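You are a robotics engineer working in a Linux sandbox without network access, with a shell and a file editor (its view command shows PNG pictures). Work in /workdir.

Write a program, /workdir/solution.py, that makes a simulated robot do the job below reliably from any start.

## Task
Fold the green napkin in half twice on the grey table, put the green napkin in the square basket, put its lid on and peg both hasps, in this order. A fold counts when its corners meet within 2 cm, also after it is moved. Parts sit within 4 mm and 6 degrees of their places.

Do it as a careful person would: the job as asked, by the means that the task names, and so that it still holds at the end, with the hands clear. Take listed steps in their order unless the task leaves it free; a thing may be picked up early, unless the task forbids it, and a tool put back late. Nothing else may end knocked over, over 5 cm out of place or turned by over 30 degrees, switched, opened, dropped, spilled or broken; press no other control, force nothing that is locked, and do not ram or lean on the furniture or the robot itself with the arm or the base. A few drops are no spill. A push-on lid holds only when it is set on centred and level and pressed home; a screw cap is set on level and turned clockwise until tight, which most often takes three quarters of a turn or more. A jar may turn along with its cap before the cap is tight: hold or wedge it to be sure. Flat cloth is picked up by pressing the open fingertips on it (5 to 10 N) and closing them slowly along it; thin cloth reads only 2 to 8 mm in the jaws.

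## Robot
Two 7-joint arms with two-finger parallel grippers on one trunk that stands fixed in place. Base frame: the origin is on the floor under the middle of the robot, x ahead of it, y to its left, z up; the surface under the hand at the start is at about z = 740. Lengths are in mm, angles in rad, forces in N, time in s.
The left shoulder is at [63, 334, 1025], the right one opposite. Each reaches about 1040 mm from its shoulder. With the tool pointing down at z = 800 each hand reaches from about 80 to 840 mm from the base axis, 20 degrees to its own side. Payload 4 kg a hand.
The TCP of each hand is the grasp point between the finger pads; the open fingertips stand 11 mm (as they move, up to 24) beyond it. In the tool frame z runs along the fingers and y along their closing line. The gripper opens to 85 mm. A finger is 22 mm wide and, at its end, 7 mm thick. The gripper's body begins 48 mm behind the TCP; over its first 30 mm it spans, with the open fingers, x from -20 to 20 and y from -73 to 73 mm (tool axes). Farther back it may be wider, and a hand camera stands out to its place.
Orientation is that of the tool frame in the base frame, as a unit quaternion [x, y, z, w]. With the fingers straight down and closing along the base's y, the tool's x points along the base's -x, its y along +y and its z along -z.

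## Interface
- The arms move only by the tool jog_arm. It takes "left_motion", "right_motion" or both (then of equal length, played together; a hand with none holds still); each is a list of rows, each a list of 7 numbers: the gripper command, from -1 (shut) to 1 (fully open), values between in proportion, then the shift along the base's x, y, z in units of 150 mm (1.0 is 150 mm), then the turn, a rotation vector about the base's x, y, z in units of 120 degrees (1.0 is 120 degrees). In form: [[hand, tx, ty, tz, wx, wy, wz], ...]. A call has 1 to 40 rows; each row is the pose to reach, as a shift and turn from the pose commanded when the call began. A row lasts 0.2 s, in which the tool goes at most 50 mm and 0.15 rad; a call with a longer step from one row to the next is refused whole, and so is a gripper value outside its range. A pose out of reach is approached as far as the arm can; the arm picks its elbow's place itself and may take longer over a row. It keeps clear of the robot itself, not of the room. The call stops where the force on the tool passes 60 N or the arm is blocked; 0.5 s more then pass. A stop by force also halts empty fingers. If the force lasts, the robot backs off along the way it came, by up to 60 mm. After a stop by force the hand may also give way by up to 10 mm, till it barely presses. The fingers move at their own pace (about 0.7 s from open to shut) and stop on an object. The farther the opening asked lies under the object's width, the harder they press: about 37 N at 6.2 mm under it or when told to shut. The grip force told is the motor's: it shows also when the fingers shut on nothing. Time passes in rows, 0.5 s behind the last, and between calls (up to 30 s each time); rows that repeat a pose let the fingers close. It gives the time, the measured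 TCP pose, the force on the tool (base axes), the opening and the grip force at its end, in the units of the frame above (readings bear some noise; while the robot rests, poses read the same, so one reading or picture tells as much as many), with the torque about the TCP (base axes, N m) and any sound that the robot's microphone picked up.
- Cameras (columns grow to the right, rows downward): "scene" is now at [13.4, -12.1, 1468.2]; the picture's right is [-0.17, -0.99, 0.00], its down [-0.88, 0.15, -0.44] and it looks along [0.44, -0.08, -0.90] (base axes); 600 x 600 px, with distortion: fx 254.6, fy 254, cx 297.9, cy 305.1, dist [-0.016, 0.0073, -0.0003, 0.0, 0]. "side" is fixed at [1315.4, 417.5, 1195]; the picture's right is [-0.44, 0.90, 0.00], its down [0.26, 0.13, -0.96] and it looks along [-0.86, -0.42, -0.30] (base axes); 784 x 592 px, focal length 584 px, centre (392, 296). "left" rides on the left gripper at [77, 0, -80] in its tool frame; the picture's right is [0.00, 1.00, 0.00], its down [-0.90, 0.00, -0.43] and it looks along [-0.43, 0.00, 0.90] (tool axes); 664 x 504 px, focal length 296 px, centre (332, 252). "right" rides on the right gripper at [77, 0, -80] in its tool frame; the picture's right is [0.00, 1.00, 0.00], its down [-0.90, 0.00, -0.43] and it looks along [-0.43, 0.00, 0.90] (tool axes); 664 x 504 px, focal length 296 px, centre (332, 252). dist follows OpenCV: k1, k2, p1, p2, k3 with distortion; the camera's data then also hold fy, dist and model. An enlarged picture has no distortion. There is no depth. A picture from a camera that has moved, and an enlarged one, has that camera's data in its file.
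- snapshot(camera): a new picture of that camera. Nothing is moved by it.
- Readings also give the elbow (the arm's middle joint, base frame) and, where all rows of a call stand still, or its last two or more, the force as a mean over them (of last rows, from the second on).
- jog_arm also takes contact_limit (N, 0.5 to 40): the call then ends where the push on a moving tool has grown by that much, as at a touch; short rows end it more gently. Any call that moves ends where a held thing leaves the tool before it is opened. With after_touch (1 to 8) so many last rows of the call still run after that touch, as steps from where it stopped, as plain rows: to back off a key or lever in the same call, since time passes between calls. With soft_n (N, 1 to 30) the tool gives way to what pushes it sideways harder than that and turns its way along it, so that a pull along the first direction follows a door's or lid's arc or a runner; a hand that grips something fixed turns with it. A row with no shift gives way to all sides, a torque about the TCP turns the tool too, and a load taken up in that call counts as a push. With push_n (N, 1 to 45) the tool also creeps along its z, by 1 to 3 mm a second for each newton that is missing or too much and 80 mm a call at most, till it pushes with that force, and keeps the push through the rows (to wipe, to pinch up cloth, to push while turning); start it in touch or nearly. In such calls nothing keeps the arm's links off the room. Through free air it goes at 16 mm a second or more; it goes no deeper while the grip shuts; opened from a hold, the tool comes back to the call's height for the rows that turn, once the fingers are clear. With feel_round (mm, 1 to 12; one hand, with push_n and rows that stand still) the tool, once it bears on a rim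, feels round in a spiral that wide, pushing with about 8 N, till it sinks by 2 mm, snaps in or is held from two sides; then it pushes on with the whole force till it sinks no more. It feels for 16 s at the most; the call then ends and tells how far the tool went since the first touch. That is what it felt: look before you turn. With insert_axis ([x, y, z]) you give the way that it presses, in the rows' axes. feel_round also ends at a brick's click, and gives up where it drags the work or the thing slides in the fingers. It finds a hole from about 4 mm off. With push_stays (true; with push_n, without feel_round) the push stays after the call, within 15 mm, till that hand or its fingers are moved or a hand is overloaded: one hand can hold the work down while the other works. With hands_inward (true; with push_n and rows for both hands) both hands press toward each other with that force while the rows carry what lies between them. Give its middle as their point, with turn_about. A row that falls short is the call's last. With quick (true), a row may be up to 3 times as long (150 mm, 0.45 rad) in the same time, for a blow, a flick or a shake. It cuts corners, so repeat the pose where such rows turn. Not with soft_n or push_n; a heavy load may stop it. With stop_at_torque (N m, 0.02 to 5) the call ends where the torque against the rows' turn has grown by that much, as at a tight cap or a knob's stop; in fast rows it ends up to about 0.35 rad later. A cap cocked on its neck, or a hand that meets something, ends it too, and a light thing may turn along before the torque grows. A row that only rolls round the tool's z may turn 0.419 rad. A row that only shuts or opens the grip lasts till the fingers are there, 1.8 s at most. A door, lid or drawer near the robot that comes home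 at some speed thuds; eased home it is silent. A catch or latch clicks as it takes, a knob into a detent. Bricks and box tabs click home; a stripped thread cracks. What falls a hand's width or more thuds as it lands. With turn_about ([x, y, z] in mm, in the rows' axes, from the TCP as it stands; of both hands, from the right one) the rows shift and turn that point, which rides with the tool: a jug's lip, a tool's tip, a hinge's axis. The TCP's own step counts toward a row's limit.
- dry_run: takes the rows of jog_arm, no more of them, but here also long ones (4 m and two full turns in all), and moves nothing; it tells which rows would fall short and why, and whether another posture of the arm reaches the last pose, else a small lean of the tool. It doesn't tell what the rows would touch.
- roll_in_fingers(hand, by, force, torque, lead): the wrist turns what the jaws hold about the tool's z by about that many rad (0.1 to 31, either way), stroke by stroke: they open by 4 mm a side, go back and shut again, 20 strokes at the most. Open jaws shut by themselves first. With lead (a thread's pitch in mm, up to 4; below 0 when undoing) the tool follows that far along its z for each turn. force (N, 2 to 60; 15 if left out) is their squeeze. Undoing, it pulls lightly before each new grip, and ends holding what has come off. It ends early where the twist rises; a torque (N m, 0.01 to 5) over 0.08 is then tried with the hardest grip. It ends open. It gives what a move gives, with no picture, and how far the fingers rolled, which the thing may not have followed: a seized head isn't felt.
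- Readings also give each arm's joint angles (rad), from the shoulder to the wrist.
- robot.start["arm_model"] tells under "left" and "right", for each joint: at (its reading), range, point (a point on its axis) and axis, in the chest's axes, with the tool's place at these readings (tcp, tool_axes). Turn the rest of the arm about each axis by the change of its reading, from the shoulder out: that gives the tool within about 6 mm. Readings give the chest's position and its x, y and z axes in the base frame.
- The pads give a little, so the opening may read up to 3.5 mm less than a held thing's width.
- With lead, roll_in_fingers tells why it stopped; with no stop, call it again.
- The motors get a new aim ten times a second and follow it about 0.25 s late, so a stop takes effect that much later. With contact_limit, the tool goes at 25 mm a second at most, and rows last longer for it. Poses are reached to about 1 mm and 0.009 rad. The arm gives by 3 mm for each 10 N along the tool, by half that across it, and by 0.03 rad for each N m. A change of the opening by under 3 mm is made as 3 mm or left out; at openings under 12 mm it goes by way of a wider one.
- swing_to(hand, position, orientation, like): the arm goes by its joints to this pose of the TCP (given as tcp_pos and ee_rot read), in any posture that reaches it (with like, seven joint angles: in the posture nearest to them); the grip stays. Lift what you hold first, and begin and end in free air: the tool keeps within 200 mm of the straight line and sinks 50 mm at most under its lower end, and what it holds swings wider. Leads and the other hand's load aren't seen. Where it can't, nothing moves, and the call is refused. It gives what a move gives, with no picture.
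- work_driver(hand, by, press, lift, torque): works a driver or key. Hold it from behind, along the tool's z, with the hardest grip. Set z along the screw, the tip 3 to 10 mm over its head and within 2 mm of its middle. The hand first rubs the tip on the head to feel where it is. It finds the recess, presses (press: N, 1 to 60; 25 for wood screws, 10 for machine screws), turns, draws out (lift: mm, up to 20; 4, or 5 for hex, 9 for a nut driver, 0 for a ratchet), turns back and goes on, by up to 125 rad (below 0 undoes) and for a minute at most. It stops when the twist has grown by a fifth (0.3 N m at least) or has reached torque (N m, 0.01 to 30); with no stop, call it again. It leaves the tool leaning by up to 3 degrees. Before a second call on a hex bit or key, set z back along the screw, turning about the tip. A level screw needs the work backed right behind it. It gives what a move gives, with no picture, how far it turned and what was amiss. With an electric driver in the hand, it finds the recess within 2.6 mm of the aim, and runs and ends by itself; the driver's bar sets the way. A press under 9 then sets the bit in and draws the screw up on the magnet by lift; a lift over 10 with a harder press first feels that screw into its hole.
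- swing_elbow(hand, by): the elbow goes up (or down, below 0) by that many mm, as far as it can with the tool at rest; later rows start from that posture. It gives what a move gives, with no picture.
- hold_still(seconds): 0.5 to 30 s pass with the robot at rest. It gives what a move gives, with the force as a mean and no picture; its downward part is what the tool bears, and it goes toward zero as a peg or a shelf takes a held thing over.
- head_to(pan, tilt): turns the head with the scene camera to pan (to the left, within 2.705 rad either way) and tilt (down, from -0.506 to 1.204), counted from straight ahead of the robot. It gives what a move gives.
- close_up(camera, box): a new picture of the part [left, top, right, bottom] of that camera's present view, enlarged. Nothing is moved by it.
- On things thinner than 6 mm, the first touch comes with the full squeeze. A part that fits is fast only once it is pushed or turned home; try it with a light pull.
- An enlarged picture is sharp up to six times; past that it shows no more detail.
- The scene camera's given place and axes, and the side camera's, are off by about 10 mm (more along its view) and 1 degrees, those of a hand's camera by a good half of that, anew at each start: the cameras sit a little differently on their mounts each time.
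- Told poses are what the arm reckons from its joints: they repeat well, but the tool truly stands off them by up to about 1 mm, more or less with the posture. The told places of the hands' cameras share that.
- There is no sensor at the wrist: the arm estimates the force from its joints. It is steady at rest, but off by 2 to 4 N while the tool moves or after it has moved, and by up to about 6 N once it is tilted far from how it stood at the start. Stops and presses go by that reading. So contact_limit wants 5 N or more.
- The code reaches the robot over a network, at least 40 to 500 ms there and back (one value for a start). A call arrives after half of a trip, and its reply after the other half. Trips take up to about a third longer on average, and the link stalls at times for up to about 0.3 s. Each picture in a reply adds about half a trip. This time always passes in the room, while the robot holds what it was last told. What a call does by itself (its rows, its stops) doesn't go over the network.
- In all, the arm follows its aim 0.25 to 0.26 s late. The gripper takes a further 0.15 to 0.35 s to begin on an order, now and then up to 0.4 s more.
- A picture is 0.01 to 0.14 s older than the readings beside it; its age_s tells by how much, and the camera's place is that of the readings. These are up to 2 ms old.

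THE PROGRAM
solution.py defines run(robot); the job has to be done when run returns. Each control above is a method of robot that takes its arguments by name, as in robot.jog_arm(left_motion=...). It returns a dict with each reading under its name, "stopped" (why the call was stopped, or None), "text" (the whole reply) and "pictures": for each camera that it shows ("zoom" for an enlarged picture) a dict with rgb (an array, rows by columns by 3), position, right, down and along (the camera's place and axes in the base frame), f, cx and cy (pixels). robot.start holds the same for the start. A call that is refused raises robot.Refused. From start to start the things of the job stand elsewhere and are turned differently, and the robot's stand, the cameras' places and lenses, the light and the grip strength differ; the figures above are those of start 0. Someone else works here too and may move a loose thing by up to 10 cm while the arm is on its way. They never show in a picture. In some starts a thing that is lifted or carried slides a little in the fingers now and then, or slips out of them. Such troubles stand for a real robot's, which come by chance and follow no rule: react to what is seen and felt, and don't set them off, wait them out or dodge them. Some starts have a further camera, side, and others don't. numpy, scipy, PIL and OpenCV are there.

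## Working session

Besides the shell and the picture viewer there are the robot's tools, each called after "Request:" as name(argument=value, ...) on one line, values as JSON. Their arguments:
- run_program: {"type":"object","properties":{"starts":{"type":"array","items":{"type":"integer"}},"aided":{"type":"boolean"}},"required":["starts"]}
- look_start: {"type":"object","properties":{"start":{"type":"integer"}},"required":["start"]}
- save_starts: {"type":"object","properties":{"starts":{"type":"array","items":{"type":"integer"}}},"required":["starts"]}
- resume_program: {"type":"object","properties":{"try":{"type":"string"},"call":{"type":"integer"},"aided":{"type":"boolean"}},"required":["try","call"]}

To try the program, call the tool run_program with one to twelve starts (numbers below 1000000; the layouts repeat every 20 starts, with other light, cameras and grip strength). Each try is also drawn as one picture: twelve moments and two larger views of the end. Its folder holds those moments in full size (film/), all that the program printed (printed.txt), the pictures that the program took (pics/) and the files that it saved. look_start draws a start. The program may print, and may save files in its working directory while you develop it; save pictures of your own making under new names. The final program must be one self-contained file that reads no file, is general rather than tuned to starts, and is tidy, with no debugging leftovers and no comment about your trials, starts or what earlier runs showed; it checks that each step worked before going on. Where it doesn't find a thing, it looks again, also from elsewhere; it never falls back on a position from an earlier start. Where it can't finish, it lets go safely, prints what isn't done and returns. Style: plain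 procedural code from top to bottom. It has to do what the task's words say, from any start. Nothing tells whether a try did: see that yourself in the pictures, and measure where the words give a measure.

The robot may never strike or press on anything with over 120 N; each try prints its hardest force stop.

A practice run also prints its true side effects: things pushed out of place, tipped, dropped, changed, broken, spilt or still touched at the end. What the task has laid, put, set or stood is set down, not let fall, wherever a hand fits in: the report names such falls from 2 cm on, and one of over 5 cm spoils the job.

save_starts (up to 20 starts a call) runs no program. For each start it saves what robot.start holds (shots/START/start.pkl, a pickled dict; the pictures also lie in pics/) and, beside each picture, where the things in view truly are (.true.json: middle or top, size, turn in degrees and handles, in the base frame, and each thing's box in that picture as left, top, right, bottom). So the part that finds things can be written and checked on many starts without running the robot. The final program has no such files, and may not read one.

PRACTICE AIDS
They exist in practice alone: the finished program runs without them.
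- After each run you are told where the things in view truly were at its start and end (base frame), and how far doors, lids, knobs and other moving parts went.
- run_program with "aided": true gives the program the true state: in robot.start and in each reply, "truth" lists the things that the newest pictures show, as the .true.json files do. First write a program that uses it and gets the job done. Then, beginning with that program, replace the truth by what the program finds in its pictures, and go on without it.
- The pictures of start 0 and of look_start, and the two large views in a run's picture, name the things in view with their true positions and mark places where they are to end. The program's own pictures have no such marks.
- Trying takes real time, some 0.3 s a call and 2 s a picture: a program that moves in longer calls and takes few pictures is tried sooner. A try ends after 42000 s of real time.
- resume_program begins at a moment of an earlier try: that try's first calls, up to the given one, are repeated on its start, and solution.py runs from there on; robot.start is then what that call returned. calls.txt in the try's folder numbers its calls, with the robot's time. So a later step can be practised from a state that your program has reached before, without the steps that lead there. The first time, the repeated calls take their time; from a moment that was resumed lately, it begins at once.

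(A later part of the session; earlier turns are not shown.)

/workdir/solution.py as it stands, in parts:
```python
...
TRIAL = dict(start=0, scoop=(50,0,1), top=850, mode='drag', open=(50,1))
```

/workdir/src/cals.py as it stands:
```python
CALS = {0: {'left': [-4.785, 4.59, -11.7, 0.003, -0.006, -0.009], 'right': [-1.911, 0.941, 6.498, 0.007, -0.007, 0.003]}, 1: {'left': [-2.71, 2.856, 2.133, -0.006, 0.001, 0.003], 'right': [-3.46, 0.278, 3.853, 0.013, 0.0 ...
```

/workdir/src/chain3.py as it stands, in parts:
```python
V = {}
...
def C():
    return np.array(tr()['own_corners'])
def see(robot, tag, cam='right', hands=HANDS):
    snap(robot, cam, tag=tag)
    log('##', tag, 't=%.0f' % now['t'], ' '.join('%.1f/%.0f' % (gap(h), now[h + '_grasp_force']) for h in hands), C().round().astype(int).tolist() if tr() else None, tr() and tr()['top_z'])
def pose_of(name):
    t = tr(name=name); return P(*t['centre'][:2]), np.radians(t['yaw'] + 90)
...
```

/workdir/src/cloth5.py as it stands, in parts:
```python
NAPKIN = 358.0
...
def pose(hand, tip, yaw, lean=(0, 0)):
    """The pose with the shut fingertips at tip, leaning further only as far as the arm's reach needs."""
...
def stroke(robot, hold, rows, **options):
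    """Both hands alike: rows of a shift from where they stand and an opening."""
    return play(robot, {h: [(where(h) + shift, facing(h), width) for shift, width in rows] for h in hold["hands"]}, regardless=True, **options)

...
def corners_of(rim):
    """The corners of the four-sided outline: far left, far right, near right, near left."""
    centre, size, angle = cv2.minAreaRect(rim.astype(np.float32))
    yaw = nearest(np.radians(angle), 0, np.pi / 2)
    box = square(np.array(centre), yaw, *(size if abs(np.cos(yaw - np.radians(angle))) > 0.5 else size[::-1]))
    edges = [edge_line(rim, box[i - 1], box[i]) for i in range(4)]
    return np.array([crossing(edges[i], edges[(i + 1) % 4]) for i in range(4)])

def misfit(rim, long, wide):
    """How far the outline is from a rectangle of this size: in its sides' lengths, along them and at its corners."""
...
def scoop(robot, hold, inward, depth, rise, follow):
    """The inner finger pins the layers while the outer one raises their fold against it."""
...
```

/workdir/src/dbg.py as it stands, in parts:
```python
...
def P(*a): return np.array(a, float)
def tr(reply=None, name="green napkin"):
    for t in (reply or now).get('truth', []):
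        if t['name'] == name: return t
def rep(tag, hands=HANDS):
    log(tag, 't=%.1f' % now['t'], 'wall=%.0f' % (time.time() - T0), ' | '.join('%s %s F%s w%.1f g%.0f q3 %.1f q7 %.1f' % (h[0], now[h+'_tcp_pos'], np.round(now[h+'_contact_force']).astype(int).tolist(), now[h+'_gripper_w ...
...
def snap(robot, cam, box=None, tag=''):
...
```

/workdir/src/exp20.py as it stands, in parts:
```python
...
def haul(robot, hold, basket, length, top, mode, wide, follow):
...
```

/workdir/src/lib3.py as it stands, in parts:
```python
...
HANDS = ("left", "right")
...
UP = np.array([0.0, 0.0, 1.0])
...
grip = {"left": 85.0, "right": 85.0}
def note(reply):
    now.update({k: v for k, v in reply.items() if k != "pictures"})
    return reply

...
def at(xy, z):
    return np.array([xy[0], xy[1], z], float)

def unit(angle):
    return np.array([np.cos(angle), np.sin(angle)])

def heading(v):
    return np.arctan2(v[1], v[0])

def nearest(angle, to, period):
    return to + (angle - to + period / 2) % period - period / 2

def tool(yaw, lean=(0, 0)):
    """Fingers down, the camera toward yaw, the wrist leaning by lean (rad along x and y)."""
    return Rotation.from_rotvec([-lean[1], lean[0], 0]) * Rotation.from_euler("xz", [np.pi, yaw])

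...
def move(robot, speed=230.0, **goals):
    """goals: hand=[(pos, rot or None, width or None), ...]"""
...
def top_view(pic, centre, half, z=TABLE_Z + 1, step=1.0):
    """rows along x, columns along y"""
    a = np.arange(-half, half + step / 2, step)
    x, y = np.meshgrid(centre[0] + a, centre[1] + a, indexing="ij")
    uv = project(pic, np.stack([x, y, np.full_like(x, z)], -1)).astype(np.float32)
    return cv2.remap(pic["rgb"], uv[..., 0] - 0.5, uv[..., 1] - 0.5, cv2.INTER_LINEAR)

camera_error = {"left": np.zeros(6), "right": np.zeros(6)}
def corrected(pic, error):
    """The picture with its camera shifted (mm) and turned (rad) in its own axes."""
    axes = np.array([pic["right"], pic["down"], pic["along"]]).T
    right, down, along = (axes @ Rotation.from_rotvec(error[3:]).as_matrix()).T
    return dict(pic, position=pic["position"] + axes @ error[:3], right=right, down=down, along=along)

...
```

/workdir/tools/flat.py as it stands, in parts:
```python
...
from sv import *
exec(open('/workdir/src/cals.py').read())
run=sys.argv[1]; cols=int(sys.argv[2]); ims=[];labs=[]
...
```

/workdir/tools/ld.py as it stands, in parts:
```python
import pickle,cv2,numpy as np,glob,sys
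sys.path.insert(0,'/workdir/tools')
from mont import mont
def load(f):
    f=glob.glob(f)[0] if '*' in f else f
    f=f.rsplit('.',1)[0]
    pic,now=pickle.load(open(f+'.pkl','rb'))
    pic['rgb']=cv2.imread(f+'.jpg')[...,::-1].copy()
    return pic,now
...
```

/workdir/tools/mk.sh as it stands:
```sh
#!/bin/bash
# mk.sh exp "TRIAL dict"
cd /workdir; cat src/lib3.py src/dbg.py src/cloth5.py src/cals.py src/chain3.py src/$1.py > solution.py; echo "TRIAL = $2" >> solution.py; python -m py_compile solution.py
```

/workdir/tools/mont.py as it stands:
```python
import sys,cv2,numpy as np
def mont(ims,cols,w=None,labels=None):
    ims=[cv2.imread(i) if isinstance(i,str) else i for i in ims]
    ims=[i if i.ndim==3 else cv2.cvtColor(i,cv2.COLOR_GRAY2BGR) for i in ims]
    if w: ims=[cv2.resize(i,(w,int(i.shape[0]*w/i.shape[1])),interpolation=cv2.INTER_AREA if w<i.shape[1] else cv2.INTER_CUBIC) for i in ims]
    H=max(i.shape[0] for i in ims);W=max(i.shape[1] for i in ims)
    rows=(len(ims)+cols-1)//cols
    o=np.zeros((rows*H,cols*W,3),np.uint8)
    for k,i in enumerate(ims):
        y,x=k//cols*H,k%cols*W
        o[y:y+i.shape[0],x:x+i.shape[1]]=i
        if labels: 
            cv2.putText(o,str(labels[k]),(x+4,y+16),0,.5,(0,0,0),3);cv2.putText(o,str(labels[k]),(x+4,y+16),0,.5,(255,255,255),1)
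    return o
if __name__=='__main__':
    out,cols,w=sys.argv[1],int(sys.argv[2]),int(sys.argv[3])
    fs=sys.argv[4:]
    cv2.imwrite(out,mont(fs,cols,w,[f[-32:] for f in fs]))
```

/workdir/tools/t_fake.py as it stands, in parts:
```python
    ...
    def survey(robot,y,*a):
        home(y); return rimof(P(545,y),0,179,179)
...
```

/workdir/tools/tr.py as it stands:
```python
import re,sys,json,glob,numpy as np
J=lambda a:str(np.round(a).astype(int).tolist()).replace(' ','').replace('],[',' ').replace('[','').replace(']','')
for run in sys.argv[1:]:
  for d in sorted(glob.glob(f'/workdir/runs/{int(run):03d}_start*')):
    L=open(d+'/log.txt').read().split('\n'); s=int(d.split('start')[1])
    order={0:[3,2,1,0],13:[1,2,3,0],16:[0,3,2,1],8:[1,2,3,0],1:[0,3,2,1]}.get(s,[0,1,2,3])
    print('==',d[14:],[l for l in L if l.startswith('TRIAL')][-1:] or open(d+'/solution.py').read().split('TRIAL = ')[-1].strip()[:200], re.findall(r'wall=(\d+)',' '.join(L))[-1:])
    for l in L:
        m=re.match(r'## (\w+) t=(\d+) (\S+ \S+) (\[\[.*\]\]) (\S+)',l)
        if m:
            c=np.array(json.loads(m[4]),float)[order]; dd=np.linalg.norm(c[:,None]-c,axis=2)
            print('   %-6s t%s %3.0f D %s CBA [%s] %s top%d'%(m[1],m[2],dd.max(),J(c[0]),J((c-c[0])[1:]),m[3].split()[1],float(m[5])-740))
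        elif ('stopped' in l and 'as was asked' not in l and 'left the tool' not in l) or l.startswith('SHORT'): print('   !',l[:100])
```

View /workdir/v/a.png

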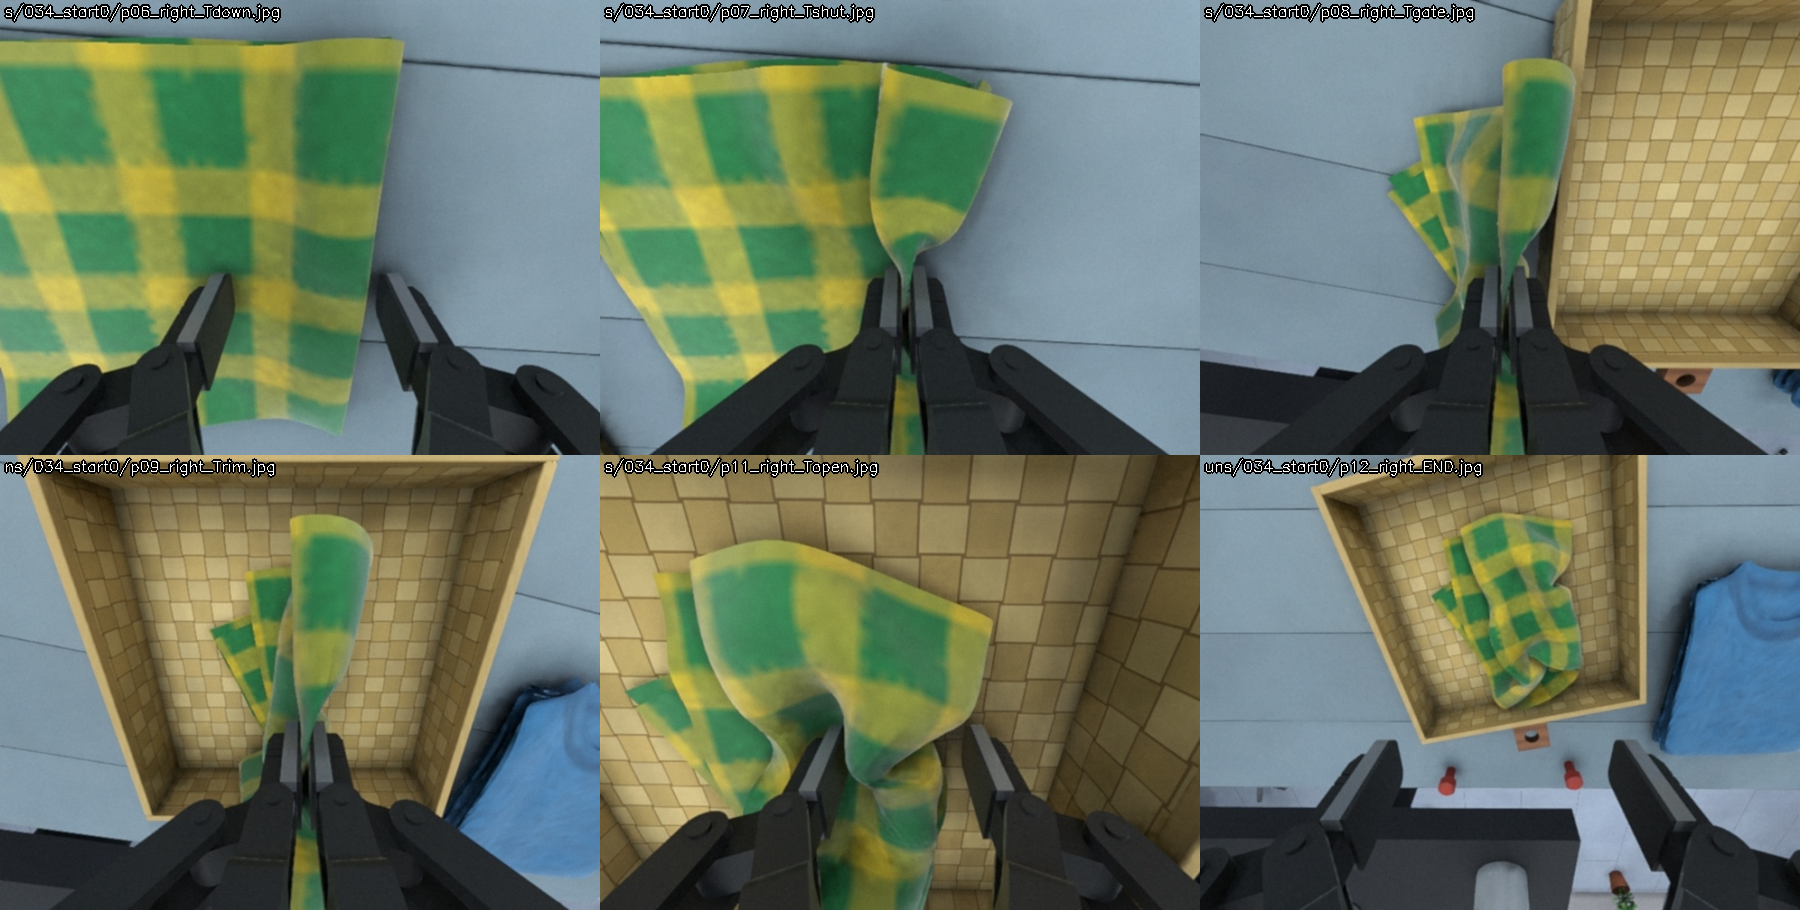

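```bash
cd /workdir && python tools/mont.py v/a.png 4 450 $(for s in 1 3 6 8 16 19; do echo runs/033_start$s/p*Tshut.jpg runs/033_start$s/p*END.jpg; done); for s in 0 1 3 6 8 13 16 19; do grep -h layout runs/033_start$s/log.txt | sed "s/.*'k': \([0-9]*\).*'scoop'/\1 /"; done
```

```text
0 : (35, 0, 0), 'top': 825, 'tilt': 0.35}
1 : (35, 0, 0), 'top': 845, 'tilt': 0.35}
3 : (35, 0, 0), 'top': 830, 'tilt': 0.55}
6 : (48, 0, 0), 'top': 845, 'tilt': 0.35}
8 : (48, 0, 0), 'top': 830, 'tilt': 0.35}
13 : (50, 0, 1), 'top': 825, 'tilt': 0.35}
16 : (50, 0, 1), 'top': 845, 'tilt': 0.55}
19 : (50, 0, 1), 'top': 830, 'tilt': 0.55}
```

View /workdir/v/a.png

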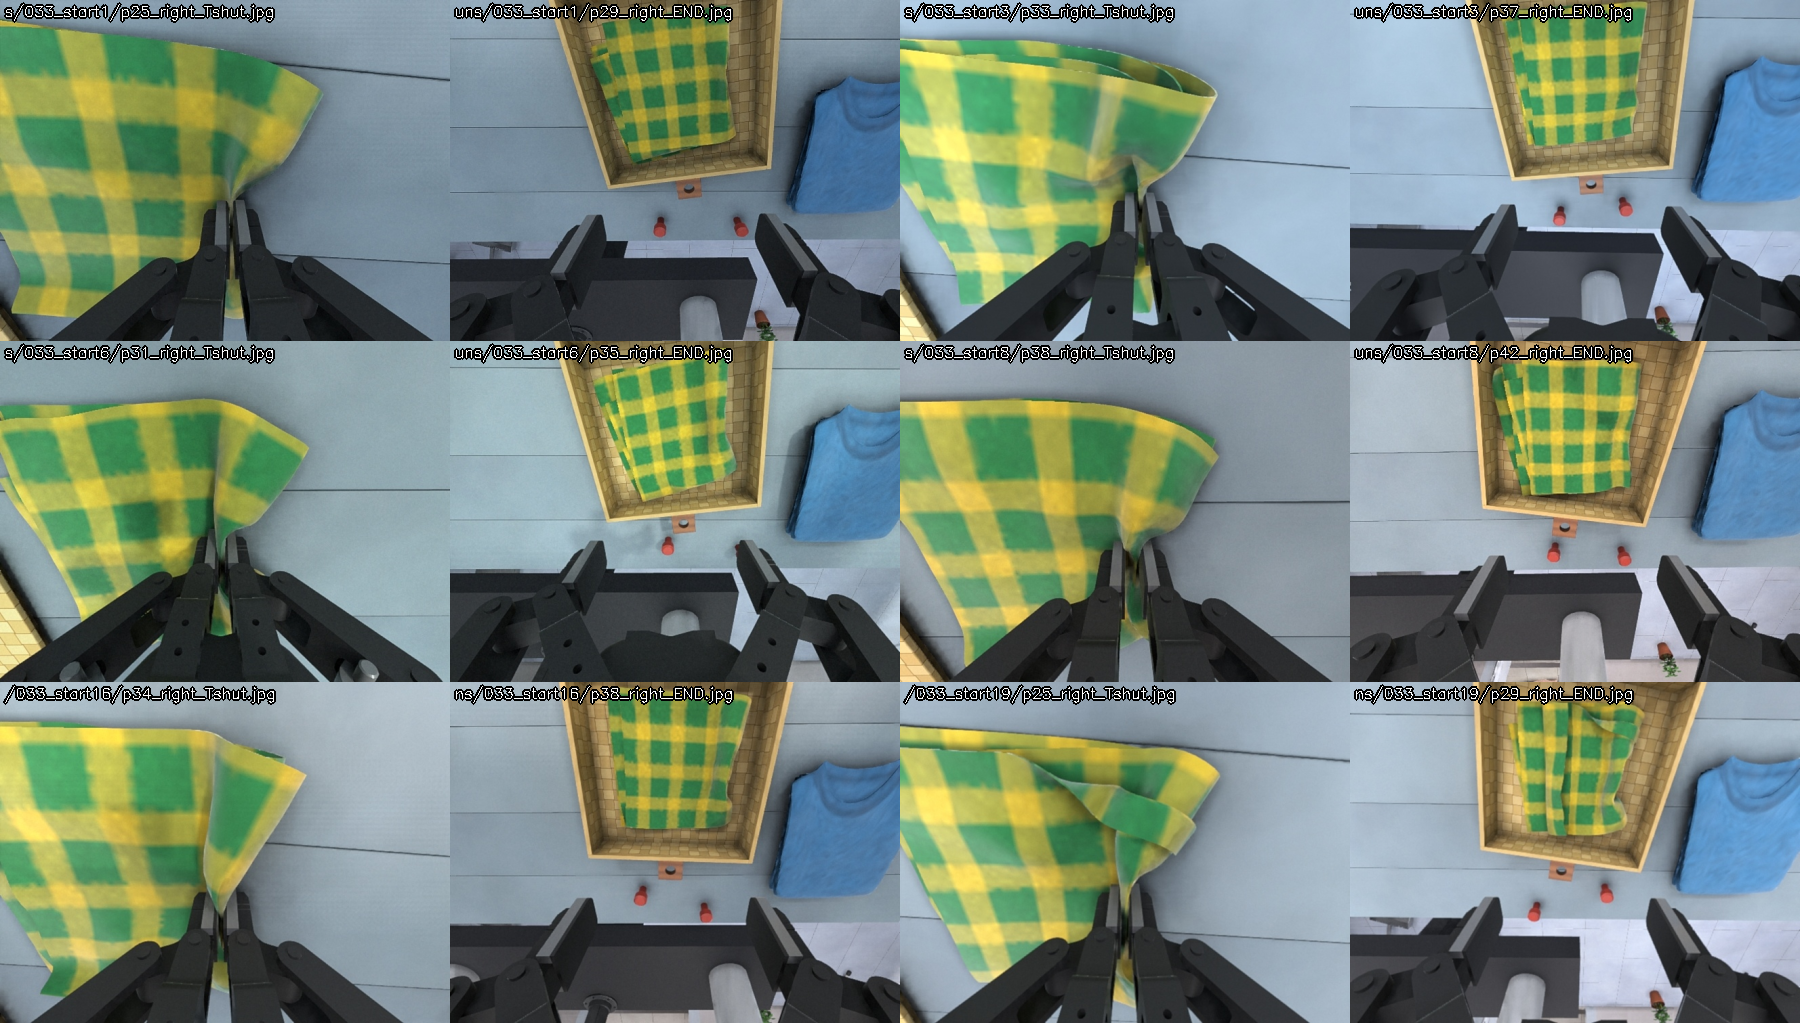

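```bash
cd /workdir && cat > src/exp21.py <<'EOF'
import os
ORDER = {0:[3,2,1,0],13:[1,2,3,0],16:[0,3,2,1],8:[1,2,3,0],1:[0,3,2,1]}
def nudge(robot, spot, shift, push, z, yaw, tag):
    hand = 'right'; hold = dict(hands=(hand,))
    move(robot, **{hand: [pose(hand, at(spot, zz), yaw) + (0,) for zz in (800, z)]})
    steps = np.r_[0, 0, 0, np.linspace(0, 1, 5), 1]
    stroke(robot, hold, [(at(s * shift, 0), 0) for s in steps], **({'push_n': push} if push else {})); rep('dragged', (hand,))
    stroke(robot, hold, [(z * UP, 0) for z in (15, 45)]); see(robot, tag)
def run(robot):
    note(robot.start)
    grip.update(left=50, right=50)
    V.update(TRIAL)
    snap(robot, 'left'); see(robot, 'FOLD2'); y = tr()['centre'][1]
    V['k'] = k = V['start']
    for h in HANDS: camera_error[h] = np.array(CALS[k][h])
    basket = pose_of('plaited basket'); snap(robot, 'left'); lid = pose_of('plaited lid')
    rim = survey(robot, y, [(lid, 752), (basket, 800)], 'fold2'); misfit(rim, NAPKIN / 2, NAPKIN / 2)
    c = corners_of(rim)
    hold = dict(middle=(c[1] + c[2]) / 2, span=0, line=heading(c[1] - c[2]), inward=('right',), hands=('right',), splay=0)
    move(robot, left=[(P(540, y + 175, 1000), tool(0, (0, 0.6)), 85)])
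    inward = unit(hold['line'] + np.pi / 2)
    depth, rise, follow = V['scoop']
    if not scoop(robot, hold, inward, depth, rise, follow): return
    length = ((c[0] + c[3]) / 2 - (c[1] + c[2]) / 2) @ inward - depth
    haul(robot, hold, basket, length, V['top'])
    see(robot, 'END')
    yaw = nearest(basket[1], 0, np.pi / 2)
    for n, (push, z, size) in enumerate(V['nudges']):
        a = C()[ORDER[k][3], :2]
        nudge(robot, a - 50 * unit(yaw + np.pi / 4), size * unit(yaw + 0.75 * np.pi), push, z, yaw, 'N%d' % n)
    move(robot, right=[(at(basket[0] - (30, 0), 960), tool(0), 85)]); see(robot, 'END')
EOF
tools/mk.sh exp21 "dict(start=0, scoop=(35,0,0), top=825, nudges=[(0,750,12),(0,748,12),(2,750,12),(6,750,-12),(0,747,-12)])"
```

```text
(no output)
```

Request:
resume_program(try="033_start0", call=80, aided=true)

```text
start 0: the program ran to its end; ended at 212 s after 42 calls; force stops 0; side effects: none; picture: runs/035_start0/film.png
truly, at the start (base frame, mm): green napkin middle [549.0, -29.0, 759.0], its own corners [[519.0, -17.0, 741.0], [460.0, -105.0, 741.0], [591.0, -159.0, 741.0], [664.0, 84.0, 741.0]], 33% lying open; grey table top [635.0, -140.0, 740.0], turned -90.0 degrees; square basket top [550.0, -334.0, 745.0], turned -77.0 degrees; plaited basket middle [550.0, -334.0, 770.0], turned -77.0 degrees; plaited lid middle [472.0, 316.0, 759.0], turned -21.0 degrees; basket peg middle [317.0, -258.0, 760.0], turned -106.0 degrees; basket peg middle [328.0, -425.0, 760.0], turned -88.0 degrees; folded blue t-shirt middle [481.0, -605.0, 771.0], turned -89.0 degrees; folded blue t-shirt middle [480.0, -613.0, 750.0], turned -91.0 degrees
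truly, at the end (base frame, mm): green napkin middle [550.0, -326.0, 748.0], its own corners [[629.0, -241.0, 748.0], [593.0, -219.0, 750.0], [604.0, -220.0, 750.0], [602.0, -219.0, 750.0]], 27% lying open; grey table top [635.0, -140.0, 740.0], turned -90.0 degrees; square basket top [550.0, -334.0, 745.0], turned -77.0 degrees; plaited basket middle [550.0, -334.0, 770.0], turned -77.0 degrees; plaited lid middle [472.0, 355.0, 759.0], turned -91.0 degrees; basket peg middle [317.0, -258.0, 760.0], turned -106.0 degrees; basket peg middle [328.0, -425.0, 760.0], turned -88.0 degrees; folded blue t-shirt middle [481.0, -605.0, 771.0], turned -89.0 degrees; folded blue t-shirt middle [480.0, -613.0, 750.0], turned -91.0 degrees
```

```bash
cd /workdir; python tools/tr.py 35; grep dragged runs/035*/log.txt
```

```text
== 035_start0 dict(start=0, scoop=(35,0,0), top=825, nudges=[(0,750,12),(0,748,12),(2,750,12),(6,750,-12),(0,747,-12)]) ['690']
   FOLD2  t159  13 D 627,202,742 CBA [1,2,1 -9,9,1 2,2,4] 49.9/0 top20
   Tdown  t168  13 D 627,202,742 CBA [1,2,1 -9,9,1 2,2,4] 46.7/0 top19
   Tshut  t172  17 D 630,209,743 CBA [1,1,1 -8,9,0 3,-4,3] 2.3/37 top28
   ! SHORT right [7.2  0.01] [ 516. -188.  849.] [0.033, 0.674, -0.424, 1.681, 0.346, 0.867, -0.377]
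   Tgate  t177  40 D 575,-70,743 CBA [1,2,1 -9,8,0 19,-20,2] 2.3/37 top102
   Trim   t179  44 D 589,-161,741 CBA [2,1,0 -12,9,0 22,-12,18] 2.3/36 top78
   Tin    t181  47 D 598,-214,748 CBA [0,0,1 -9,1,2 29,-26,-1] 2.3/37 top37
   END    t184  47 D 599,-218,748 CBA [0,0,1 -9,1,2 29,-26,-1] 23.9/0 top29
   N0     t190  47 D 599,-218,748 CBA [0,0,1 -9,1,2 30,-25,-1] 0.0/28 top29
   N1     t195  43 D 589,-213,748 CBA [0,0,1 -9,0,2 28,-22,-1] 0.0/28 top26
   N2     t200  40 D 581,-212,750 CBA [0,0,1 -11,-2,9 25,-16,-2] 0.0/28 top26
   N3     t204  41 D 590,-214,750 CBA [2,0,0 -9,0,0 27,-20,-2] 0.0/29 top26
   N4     t209  42 D 602,-219,750 CBA [2,-1,0 -9,0,0 27,-22,-2] 0.0/28 top26
   END    t212  42 D 602,-219,750 CBA [2,-1,0 -9,0,0 27,-22,-2] 85.1/0 top26
dragged t=189.3 wall=435 r [591.1, -280.6, 775.2] F[0, 0, 0] w0.0 g28 q3 -0.4 q7 -0.2
dragged t=194.2 wall=494 r [592.6, -279.2, 772.3] F[2, -1, 1] w0.0 g28 q3 -0.4 q7 -0.2
dragged t=198.8 wall=563 r [581.1, -270.9, 772.1] F[1, -1, 2] w0.0 g28 q3 -0.4 q7 -0.2
dragged t=203.6 wall=631 r [590.2, -275.1, 771.5] F[-3, 0, 6] w0.0 g28 q3 -0.4 q7 -0.2
dragged t=208.1 wall=690 r [601.0, -282.2, 772.1] F[-2, 1, 2] w0.0 g28 q3 -0.4 q7 -0.1
```

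```bash
cd /workdir && python tools/sum3.py 029 tv | cut -c1-170; grep -A22 "^def stow" runs/029_start0/solution.py | cut -c1-200;  grep -A12 "^def bite" runs/029_start0/solution.py | cut -c1-200
```

```text
== 0 k:0,f1:(40,True),f2:X,T:(28,0.12) order1,0,3,2 F1 1,0 6,-11 
     2shut  315 [-3,-1,0 -309,1,0 -315,6,0]  top23 
     2half  213 [-3,-2,0 -210,-2,0 -213,0,0]  top117 
     2hang   25 [8,-3,4 -17,-3,6 -9,-6,2]  top210 
     2laid   23 [-8,-3,8 -23,2,-1 -4,3,-2]  top32 
     FOLD2   22 [-8,-4,8 -22,2,0 -4,3,-2]  top21 
     Tshut   45 [-35,-28,-1 -23,0,-2 -4,1,-3] 3.2/37 8.7/34 top22
== 1 k:1,f1:(40,False),f2:Y,T:(28,0.12) 
== 3 k:3,f1:(44,True),f2:X,T:(38,0.12) order0,3,2,1 F1 -28,-36 272,-132 
     2shut  288 [-25,-39,7 -32,-169,-7 -284,-46,-21]  top37 
     2half  270 [-3,-18,12 23,-135,102 -200,-26,-3]  top121 
     2hang  258 [-42,43,-61 -4,-121,135 -46,65,-37]  top218 
     2laid  279 [69,98,2 -129,-97,23 3,94,-1]  top42 
     FOLD2  294 [69,98,2 -146,-102,14 3,94,-2]  top39
== 4 k:4,f1:(40,True),f2:Y,T:(38,0.12) order0,3,2,1 F1 -44,-15 -24,-11 
     2shut  372 [-46,-19,0 -371,-25,5 -350,-13,0]  top25 
     2half  270 [-71,-35,5 -261,-68,0 -246,-33,0]  top119 
     2hang  180 [-16,-145,78 -76,-161,29 -109,-20,-12]  top209 
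     2laid  179 [-81,-112,0 -94,-143,0 -95,36,0]  top49 
     FOLD2  180 [-78,-111,0 -95,-144,0 -96,36,0]  top48
== 6 k:6,f1:(40,False),f2:X,T:(30,0.35) order3,2,1,0 F1 7,0 5,-16 
     2shut  328 [2,-1,2 -316,7,1 -325,20,-1]  top24 
     2half  256 [-3,-20,0 -236,9,0 -253,33,0]  top114 
     2hang  131 [17,-106,34 -28,-73,34 -49,2,0]  top208 
     2laid  132 [-50,-121,-13 -69,-69,-13 -43,-1,-13]  top32 
     FOLD2  132 [-50,-121,-13 -70,-69,-13 -43,-1,-13]  top43 
     Tshut  127 [-41,-119,-13 -66,-68,-13 -47,-3,-13] 2.0/32 2.0/43 top34 
     Thang  167 [7,-155,63 -26,-105,67 -29,1,19] 2.0/32 2.0/44 top237 
     Tlaid  239 [43,-228,-23 -6,-182,-23 -61,-13,-15] 2.0/32 2.0/43 top84 
     END    238 [42,-227,-22 -6,-181,-22 -61,-13,-13]  top83
== 8 k:8,f1:(44,True),f2:Y,T:(30,0.35) order0,3,2,1 F1 -22,-27 -24,-3 
     2shut  365 [-28,-28,8 -364,-20,0 -343,-17,0]  top22 
     2half  314 [-77,-53,0 -286,-57,0 -313,-24,0]  top116 
     2hang  196 [16,-180,73 -44,-164,40 -82,-27,0]  top205 
     2laid  192 [-84,-173,8 -101,-150,0 -113,1,5]  top45 
     FOLD2  192 [-82,-173,5 -101,-150,0 -113,1,5]  top42
== 9 k:9,f1:(40,True),f2:X,T:(28,0.12) order3,2,1,0 F1 34,-10 6,1 
     2shut  332 [29,-8,11 -284,-33,-6 -302,-29,-6]  top27 
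     2half  230 [21,-20,5 -184,-36,-9 -209,-23,-9]  top112 
     2hang  179 [25,-123,12 14,-120,11 -85,15,-19]  top208 
     2laid  183 [-61,-172,-12 -63,-164,-13 -80,2,-13]  top43 
     FOLD2  182 [-64,-170,-12 -66,-162,-13 -83,4,-13]  top41
== 10 k:10,f1:(40,False),f2:Y,T:(28,0.12) order1,0,3,2 F1 16,7 11,-3 
     2shut  335 [12,4,-1 -294,-15,-6 -323,-9,-6]  top30 
     2half  288 [0,-8,1 -161,-16,2 -288,-3,0]  top120 
     2hang  242 [19,-123,37 -19,-167,94 -59,52,0]  top207 
     2laid  256 [-24,-135,-11 -135,-179,8 2,36,-12]  top45 
     FOLD2  256 [-21,-134,-9 -133,-181,9 2,36,-11]  top48
== 12 k:12,f1:(44,True),f2:X,T:(38,0.12) 
== 13 k:13,f1:(40,True),f2:Y,T:(38,0.12) order1,0,3,2 F1 -5,-1 21,19 
     2shut  315 [-1,-2,7 -289,8,0 -315,-17,0]  top28 
     2half  218 [-8,-3,10 -187,-15,12 -214,-39,0]  top117 
     2hang  148 [23,-36,29 -89,-58,96 -112,-67,70]  top208 
     2laid  122 [-12,-25,4 -110,-51,11 -92,-67,9]  top42 
     FOLD2  122 [-11,-25,4 -110,-51,11 -91,-67,9]  top31 
     Tshut  119 [-14,-23,6 -109,-45,12 -92,-63,9] 2.9/28 7.3/6 top30 
     Thang  107 [4,-18,12 -23,-46,94 -24,-54,58] 2.3/28 6.0/3 top238 
     Tlaid   82 [25,-21,0 -45,-63,8 -15,-65,0] 2.3/27 6.0/4 top48 
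     END     81 [25,-21,0 -43,-65,7 -13,-66,0]  top45
== 16 k:16,f1:(40,False),f2:X,T:(30,0.35) order0,3,2,1 F1 -3,-2 -5,0 
     2shut  318 [-5,-1,0 -318,8,2 -316,7,0]  top20 
     2half  206 [-7,0,0 -206,6,2 -206,4,0]  top112 
     2hang   39 [1,6,21 -36,3,14 -23,1,5]  top206 
     2laid   30 [-8,0,1 -30,-2,0 -4,11,0]  top29 
     FOLD2   29 [-8,0,1 -29,-2,0 -3,11,0]  top27 
     Tshut   29 [-8,0,1 -29,-4,0 -3,9,0] 4.8/36 3.5/36 top28 
     Thang   31 [0,0,12 -23,-9,19 -2,0,5] 2.4/36 2.9/36 top235 
     Tlaid   21 [-1,0,10 -16,-6,-3 -6,5,-3] 2.4/35 2.9/35 top45 
     END     20 [-1,1,9 -16,-6,-3 -6,6,-3]  top29
== 19 k:19,f1:(44,True),f2:Y,T:(30,0.35) order0,3,2,1 F1 -19,-4 -9,-1 
     2shut  320 [-22,-2,0 -320,7,0 -313,8,0]  top30 
     2half  201 [-27,34,17 -193,47,-2 -195,47,-2]  top122 
     2hang  132 [-37,45,24 -85,44,-62 -92,54,-78]  top212 
     2laid  104 [-32,54,11 16,63,0 23,101,0]  top53 
     FOLD2  102 [-33,53,11 15,62,0 22,100,0]  top42 
     Tshut  103 [-35,52,10 14,63,1 19,101,0] 7.6/18 5.6/5 top31 
     Thang   99 [1,25,14 -25,61,-29 -34,86,-36] 2.8/6 2.4/25 top237 
     Tlaid   66 [17,4,2 4,46,0 -2,66,0] 2.8/7 2.4/24 top49 
     END     69 [17,5,1 -3,49,0 -9,68,1]  top44
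def stow(robot, corners, basket, depth, lean):
    """Takes the folded napkin by its crease and lays it out on the basket's floor."""
    along = unit(heading(corners[3] - corners[2]))
    inward = np.array([along[1], -along[0]])
    hold = hold_between(corners[3] - 24 * along + (depth - 10) / 2 * inward, corners[2] + 24 * along + (depth - 10) / 2 * inward)
    if not pinch(robot, hold, depth + 10, True, inward, -lean * inward):
        return let_go(robot, hold)
    see(robot, 'Tshut')
    carry(robot, [pair(hold, 765, -lean * inward), pair(hold, 850, middle=hold["middle"] + 40 * inward), pair(hold, 955, middle=hold["middle"] + 90 * inward)])
    hold["middle"] = hold["middle"] + 90 * inward
    see(robot, 'Thang')
    yaw = nearest(basket[1], 0, np.pi / 2)
    bring(robot, hold, 955, basket[0] + 40 * unit(yaw), yaw + np.pi / 2, 955)
    carry(robot, [pair(hold, 895, middle=basket[0] + 92 * unit(yaw))])
    path = ((88, 865, 0), (45, 853, 0.05), (-10, 815, 0.1), (-62, 758, 0.15))
    carry(robot, [pair(hold, z, -lean * unit(yaw), middle=basket[0] + x * unit(yaw)) for x, z, lean in path], speed=150); see(robot, 'Tlaid')
    set_free(robot, hold)
    return True
CALS = {0: {'left': [-4.785, 4.59, -11.7, 0.003, -0.006, -0.009], 'right': [-1.911, 0.941, 6.498, 0.007, -0.007, 0.003]}, 1: {'left': [-2.71, 2.856, 2.133, -0.006, 0.001, 0.003], 'right': [-3.46, 0.27
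V = {}
DICE = np.random.default_rng(1)
def C():
    return np.array(tr()['own_corners'])
def bite(robot, hand, edge, inward, depth):
    """One hand pins the cloth with one finger and sweeps its edge up against that with the other."""
    hold = dict(middle=edge + (depth - 8) / 2 * inward, span=0, line=heading(-SIDE[hand] * inward), inward=(), hands=(hand,), across=True, splay=0)
    pinch(robot, hold, depth + 8, True, inward, -0.06 * inward)
    carry(robot, [pair(hold, 748, -0.06 * inward), pair(hold, 750, -0.4 * inward)])
    return hold["middle"]

def lay(robot, hold, end, line, run, tag):
    """Lifts till the halves hang together and draws them out on the table."""
    see(robot, tag + 'shut')
    way = unit(line + np.pi / 2)
    carry(robot, [pair(hold, 770), pair(hold, 840)]); see(robot, tag + 'half')
    bring(robot, hold, 840, end - run * way, line, 930)
```

```bash
cd /workdir && cat tools/ld.py; cat > /tmp/a.py <<'EOF'
import sys,glob; sys.path.insert(0,'/workdir/tools')
exec(open('/workdir/src/lib3.py').read()); exec(open('/workdir/src/cals.py').read())
import pickle
from mont import mont
def ld(f,k):
    p,n=pickle.load(open(f[:-4]+'.pkl','rb')); p['rgb']=cv2.imread(f)[...,::-1].copy()
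    h='left' if '_left_' in f else 'right'
    return corrected(p,np.array(CALS[k][h])),n
ims=[]
for k in (0,13,16):
    fs=sorted(glob.glob(f'/workdir/runs/033_start{k}/p*_top.jpg'))[-2:]
    (a,n),(b,_)=[ld(f,k) for f in fs]
    t=[t for t in n['truth'] if t['name']=='green napkin'][0]; c=np.array(t['centre'][:2])
    va,vb=[top_view(p,c,210,step=0.7) for p in (a,b)]
    m=va.shape[1]//2; v=np.concatenate([vb[:,:m],va[:,m:]],1).copy()
    for i,q in enumerate(t['own_corners']):
        u=((np.array(q[:2])-c+210)/0.7).round().astype(int); cv2.circle(v,(u[1],u[0]),3,(255,0,0),-1); cv2.putText(v,str(i),(u[1]+4,u[0]+4),0,0.7,(255,0,0),2)
    ims.append(v[...,::-1])
cv2.imwrite('/workdir/v/a.png',mont(ims,3))
EOF
python /tmp/a.py
```

```text
import pickle,cv2,numpy as np,glob,sys
sys.path.insert(0,'/workdir/tools')
from mont import mont
def load(f):
    f=glob.glob(f)[0] if '*' in f else f
    f=f.rsplit('.',1)[0]
    pic,now=pickle.load(open(f+'.pkl','rb'))
    pic['rgb']=cv2.imread(f+'.jpg')[...,::-1].copy()
    return pic,now
def tr(now,name='green napkin'):
    for t in now.get('truth',[]):
        if t['name']==name: return t
```

View /workdir/v/a.png

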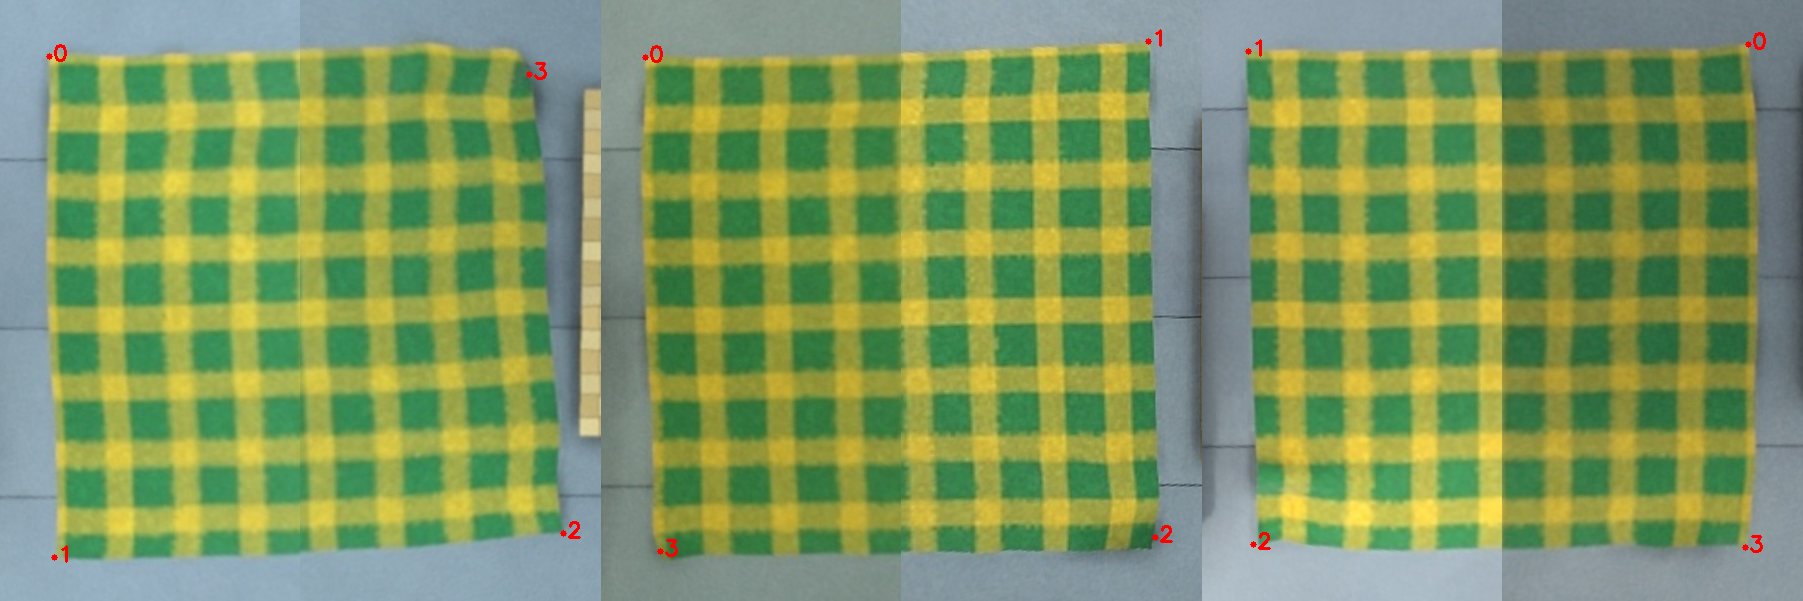

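```bash
cd /workdir && python tools/sum3.py 033 f | cut -c1-420; grep -h "^FIX" runs/033*/log.txt | awk 'NR%3==0' | cut -c1-60
```

```text
== 0  .28 p2.1/2.1 .76 p2.1/2.1 .93 E[-1,2,0,18] T333,338,355,332 p1.2/49.7 x45 x45 x45 .93 E[0,2,0,3] T336,351,356,322 p2.1/2.1
== 1  .25 p2.1/2.1 .69 p2.1/2.1 a339/290 .94 E[4,3,4,0] T353,351,347,346 p2.1/2.1
== 3  .28 p0.0/3.0 .26 p1.9/3.0 .61 p3.0/1.9 .88 p1.9/1.9 a335/263 a335/263 a335/263 a335/263 .95 E[2,0,1,0] T346,347,355,349 p1.9/1.9
== 4  .32 p0.0/2.0 .29 p2.0/2.0 .56 p2.0/2.3 .74 p2.9/2.0 .77 p11.2/2.0 a231/318 .46 p2.3/2.0 .46 p3.2/2.0 .62
== 6  .32 p1.6/2.0 .54 p2.3/2.0 .79 p2.0/2.0 a293/336 a294/338 a294/338 a294/338 .94 E[4,2,1,4] T348,344,346,354 p2.0/2.0
== 8  .31 p2.0/2.4 .72 p2.0/3.2 .76 p2.0/2.0 a340/277 .94 E[0,7,0,17] T349,331,332,349 p0.8/50.4 x403 x403 x403 .94 E[1,6,0,18] T353,330,319,351 p1.6/50.4 x414 x414 x414 .93 E[0,6,0,4] T354,324,307,351 p2.0/2.0
== 9  .30 p2.9/2.2 .72 p2.2/2.2 .92 p2.2/2.2 a337/280 a336/281 a336/281 a336/281 .95 E[17,6,3,3] T338,348,355,332 p1.4/50.4 x43 x43 x43 .91 p2.2/2.5 a253/333 a253/330 a253/330 a253/330 .90
== 10  .27 p1.7/2.9 .73 p2.0/2.0 a312/270 .95 E[0,1,5,21] T326,354,352,334 p1.2/49.9 x46 x45 x45 .92 p2.3/2.0 a255/330 .95 E[12,2,4,0] T342,354,349,336 p0.0/49.6 x54 x54 x54 .93 E[5,5,2,1] T342,356,354,328 p2.0/2.0
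== 12  .25 p1.9/1.9 .79 p1.9/0.0 .80 p1.9/2.2 a264/338 a264/337 a264/337 a264/337 .89 p1.9/1.9 .95 E[4,20,1,1] T334,354,351,333 p49.6/1.9 x38 x37 x37 .92 p1.9/1.9 a264/336 a264/335 a264/335 a264/335 .92
== 13  .29 p1.6/6.0 .71 p2.1/2.1 a273/239 .72 p2.1/2.1 a331/277 .95 E[7,3,1,1] T346,352,347,347 p2.1/2.1
== 16  .25 p2.0/6.4 .62 p2.0/2.4 a252/284 a252/289 a252/288 a252/288 .84 p2.0/2.0 a332/283 a333/283 a333/283 a333/283 .94 E[4,0,1,2] T352,350,345,344 p2.0/2.0
== 19  .29 p1.6/2.0 .77 p2.0/2.0 a330/284 .95 E[2,3,3,-1] T349,357,351,340 p2.0/2.0
FIX 30 44 [-12.  35. -26.] 45.0
FIX 30 44 [-23.  36. -16.] 45.0
FIX 20 50 [ 34.  36. -22.] 54.0
FIX 20 50 [ 19. -32.  -1.] 37.0
FIX 45 50 [ 282. -285.  -41.] 403.0
FIX 30 44 [ 279. -303.  -42.] 414.0
FIX 30 44 [23. 36.  0.] 43.0
```

```bash
cd /workdir && for s in 10 19 6; do echo == $s; grep -E "^(MISFIT|TRUE|## 1|## FOLD1|gathered|PINCH)" runs/033_start$s/log.txt | tail -8 | cut -c1-230; grep "_right_top" runs/033_start$s/log.txt | tail -1; done; python tools/mont.py v/a.png 4 450 $(for s in 10 19 16; do echo runs/033_start$s/p*1shutL.jpg runs/033_start$s/p*1shut.jpg runs/033_start$s/p*1hang.jpg  runs/033_start$s/p*FOLD1.jpg; done)
```

```text
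== 10
TRUE [342. 356. 354. 328.]
gathered t=182.9 wall=1177 l [468.1, 210.4, 765.6] F[-1, 0, 8] w13.3 g2 q3 0.0 q7 -1.9 | r [510.2, -98.9, 765.2] F[-2, 3, 9] w13.3 g1 q3 0.0 q7 -1.8
PINCH t=185.7 wall=1204 l [467.0, 210.9, 769.5] F[0, 1, 1] w2.0 g35 q3 0.0 q7 -1.9 | r [509.4, -99.5, 769.6] F[0, 4, 2] w2.0 g35 q3 0.1 q7 -1.8
## 1shut t=186 2.0/35 2.0/35 [[670, -107, 741], [354, -133, 741], [327, 222, 741], [632, 242, 757]] 764.0
## 1hang t=191 2.0/34 2.0/35 [[744, -152, 766], [731, -137, 765], [731, 217, 794], [766, 188, 759]] 948.0
## 1laid t=195 2.0/34 2.0/35 [[640, -158, 741], [641, -134, 741], [614, 217, 741], [651, 193, 757]] 770.0
## FOLD1 t=201 84.7/0 2.0/35 [[640, -158, 741], [641, -134, 741], [615, 217, 741], [651, 193, 757]] 765.0
MISFIT [ 22.  19.   4. -21.] stray 15.0 ears [35.  3.  4.  2.] area 1.022 [[655.0, 239.0], [652.0, 41.0], [469.0, 44.0], [458.0, 202.0]]
    p25_right_top [[689, -95, 741], [335, -135, 741], [310, 218, 741], [637, 243, 757]] 0.97 757.0
== 19
TRUE [349. 357. 351. 340.]
gathered t=102.1 wall=659 l [550.0, 52.3, 766.1] F[1, -1, 9] w13.2 g1 q3 0.1 q7 -2.0 | r [561.5, -263.6, 765.6] F[-2, 0, 9] w12.8 g2 q3 0.2 q7 -1.5
PINCH t=105.7 wall=694 l [546.8, 54.0, 768.3] F[0, -1, 0] w2.0 g25 q3 0.1 q7 -2.0 | r [560.6, -264.4, 767.6] F[0, 0, -1] w2.0 g25 q3 0.2 q7 -1.5
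## 1shut t=106 2.0/25 2.0/25 [[698, 78, 741], [719, -276, 741], [402, -290, 746], [392, 55, 753]] 758.0
## 1hang t=111 2.0/25 2.0/25 [[734, 78, 767], [737, -278, 768], [712, -272, 771], [709, 67, 776]] 945.0
## 1laid t=116 2.0/25 2.0/25 [[639, 78, 741], [640, -279, 741], [599, -277, 741], [603, 73, 743]] 767.0
## FOLD1 t=123 85.2/0 2.0/24 [[639, 78, 741], [640, -279, 741], [599, -277, 741], [603, 73, 743]] 767.0
MISFIT [ 5. -6. -0. -8.] stray 1.4 ears [12.  2.  4.  3.] area 0.970 [[636.0, 93.0], [637.0, -80.0], [459.0, -91.0], [452.0, 80.0]]
    p12_right_top [[716, 80, 741], [732, -277, 741], [381, -290, 745], [368, 50, 753]] 0.99 753.0
== 6
TRUE [348. 344. 346. 354.]
gathered t=138.6 wall=1036 l [522.3, 191.5, 765.5] F[-2, 0, 10] w13.7 g2 q3 0.2 q7 -1.6 | r [517.3, -122.8, 765.7] F[0, 1, 10] w14.4 g2 q3 0.1 q7 -1.9
PINCH t=141.3 wall=1058 l [521.3, 192.3, 768.0] F[0, -1, -2] w2.0 g43 q3 0.2 q7 -1.6 | r [515.8, -124.1, 767.8] F[0, 2, -2] w2.0 g30 q3 0.1 q7 -1.9
## 1shut t=141 2.0/43 2.0/30 [[375, -150, 742], [641, -156, 742], [680, 199, 741], [363, 201, 741]] 770.0
## 1hang t=145 2.0/42 2.0/30 [[729, -148, 775], [761, -150, 801], [729, 196, 769], [716, 199, 774]] 948.0
## 1laid t=149 2.0/43 2.0/29 [[624, -151, 741], [607, -160, 744], [638, 195, 746], [634, 198, 746]] 770.0
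## FOLD1 t=156 85.1/0 2.0/30 [[624, -151, 741], [607, -160, 744], [638, 195, 747], [633, 198, 747]] 768.0
MISFIT [ -2.   4.  -5. -16.] stray 10.6 ears [18.  1.  2.  4.] area 0.935 [[633.0, 223.0], [633.0, 40.0], [459.0, 40.0], [457.0, 202.0]]
    p18_right_top [[339, -135, 742], [683, -143, 742], [698, 203, 741], [344, 213, 741]] 0.98 749.0
```

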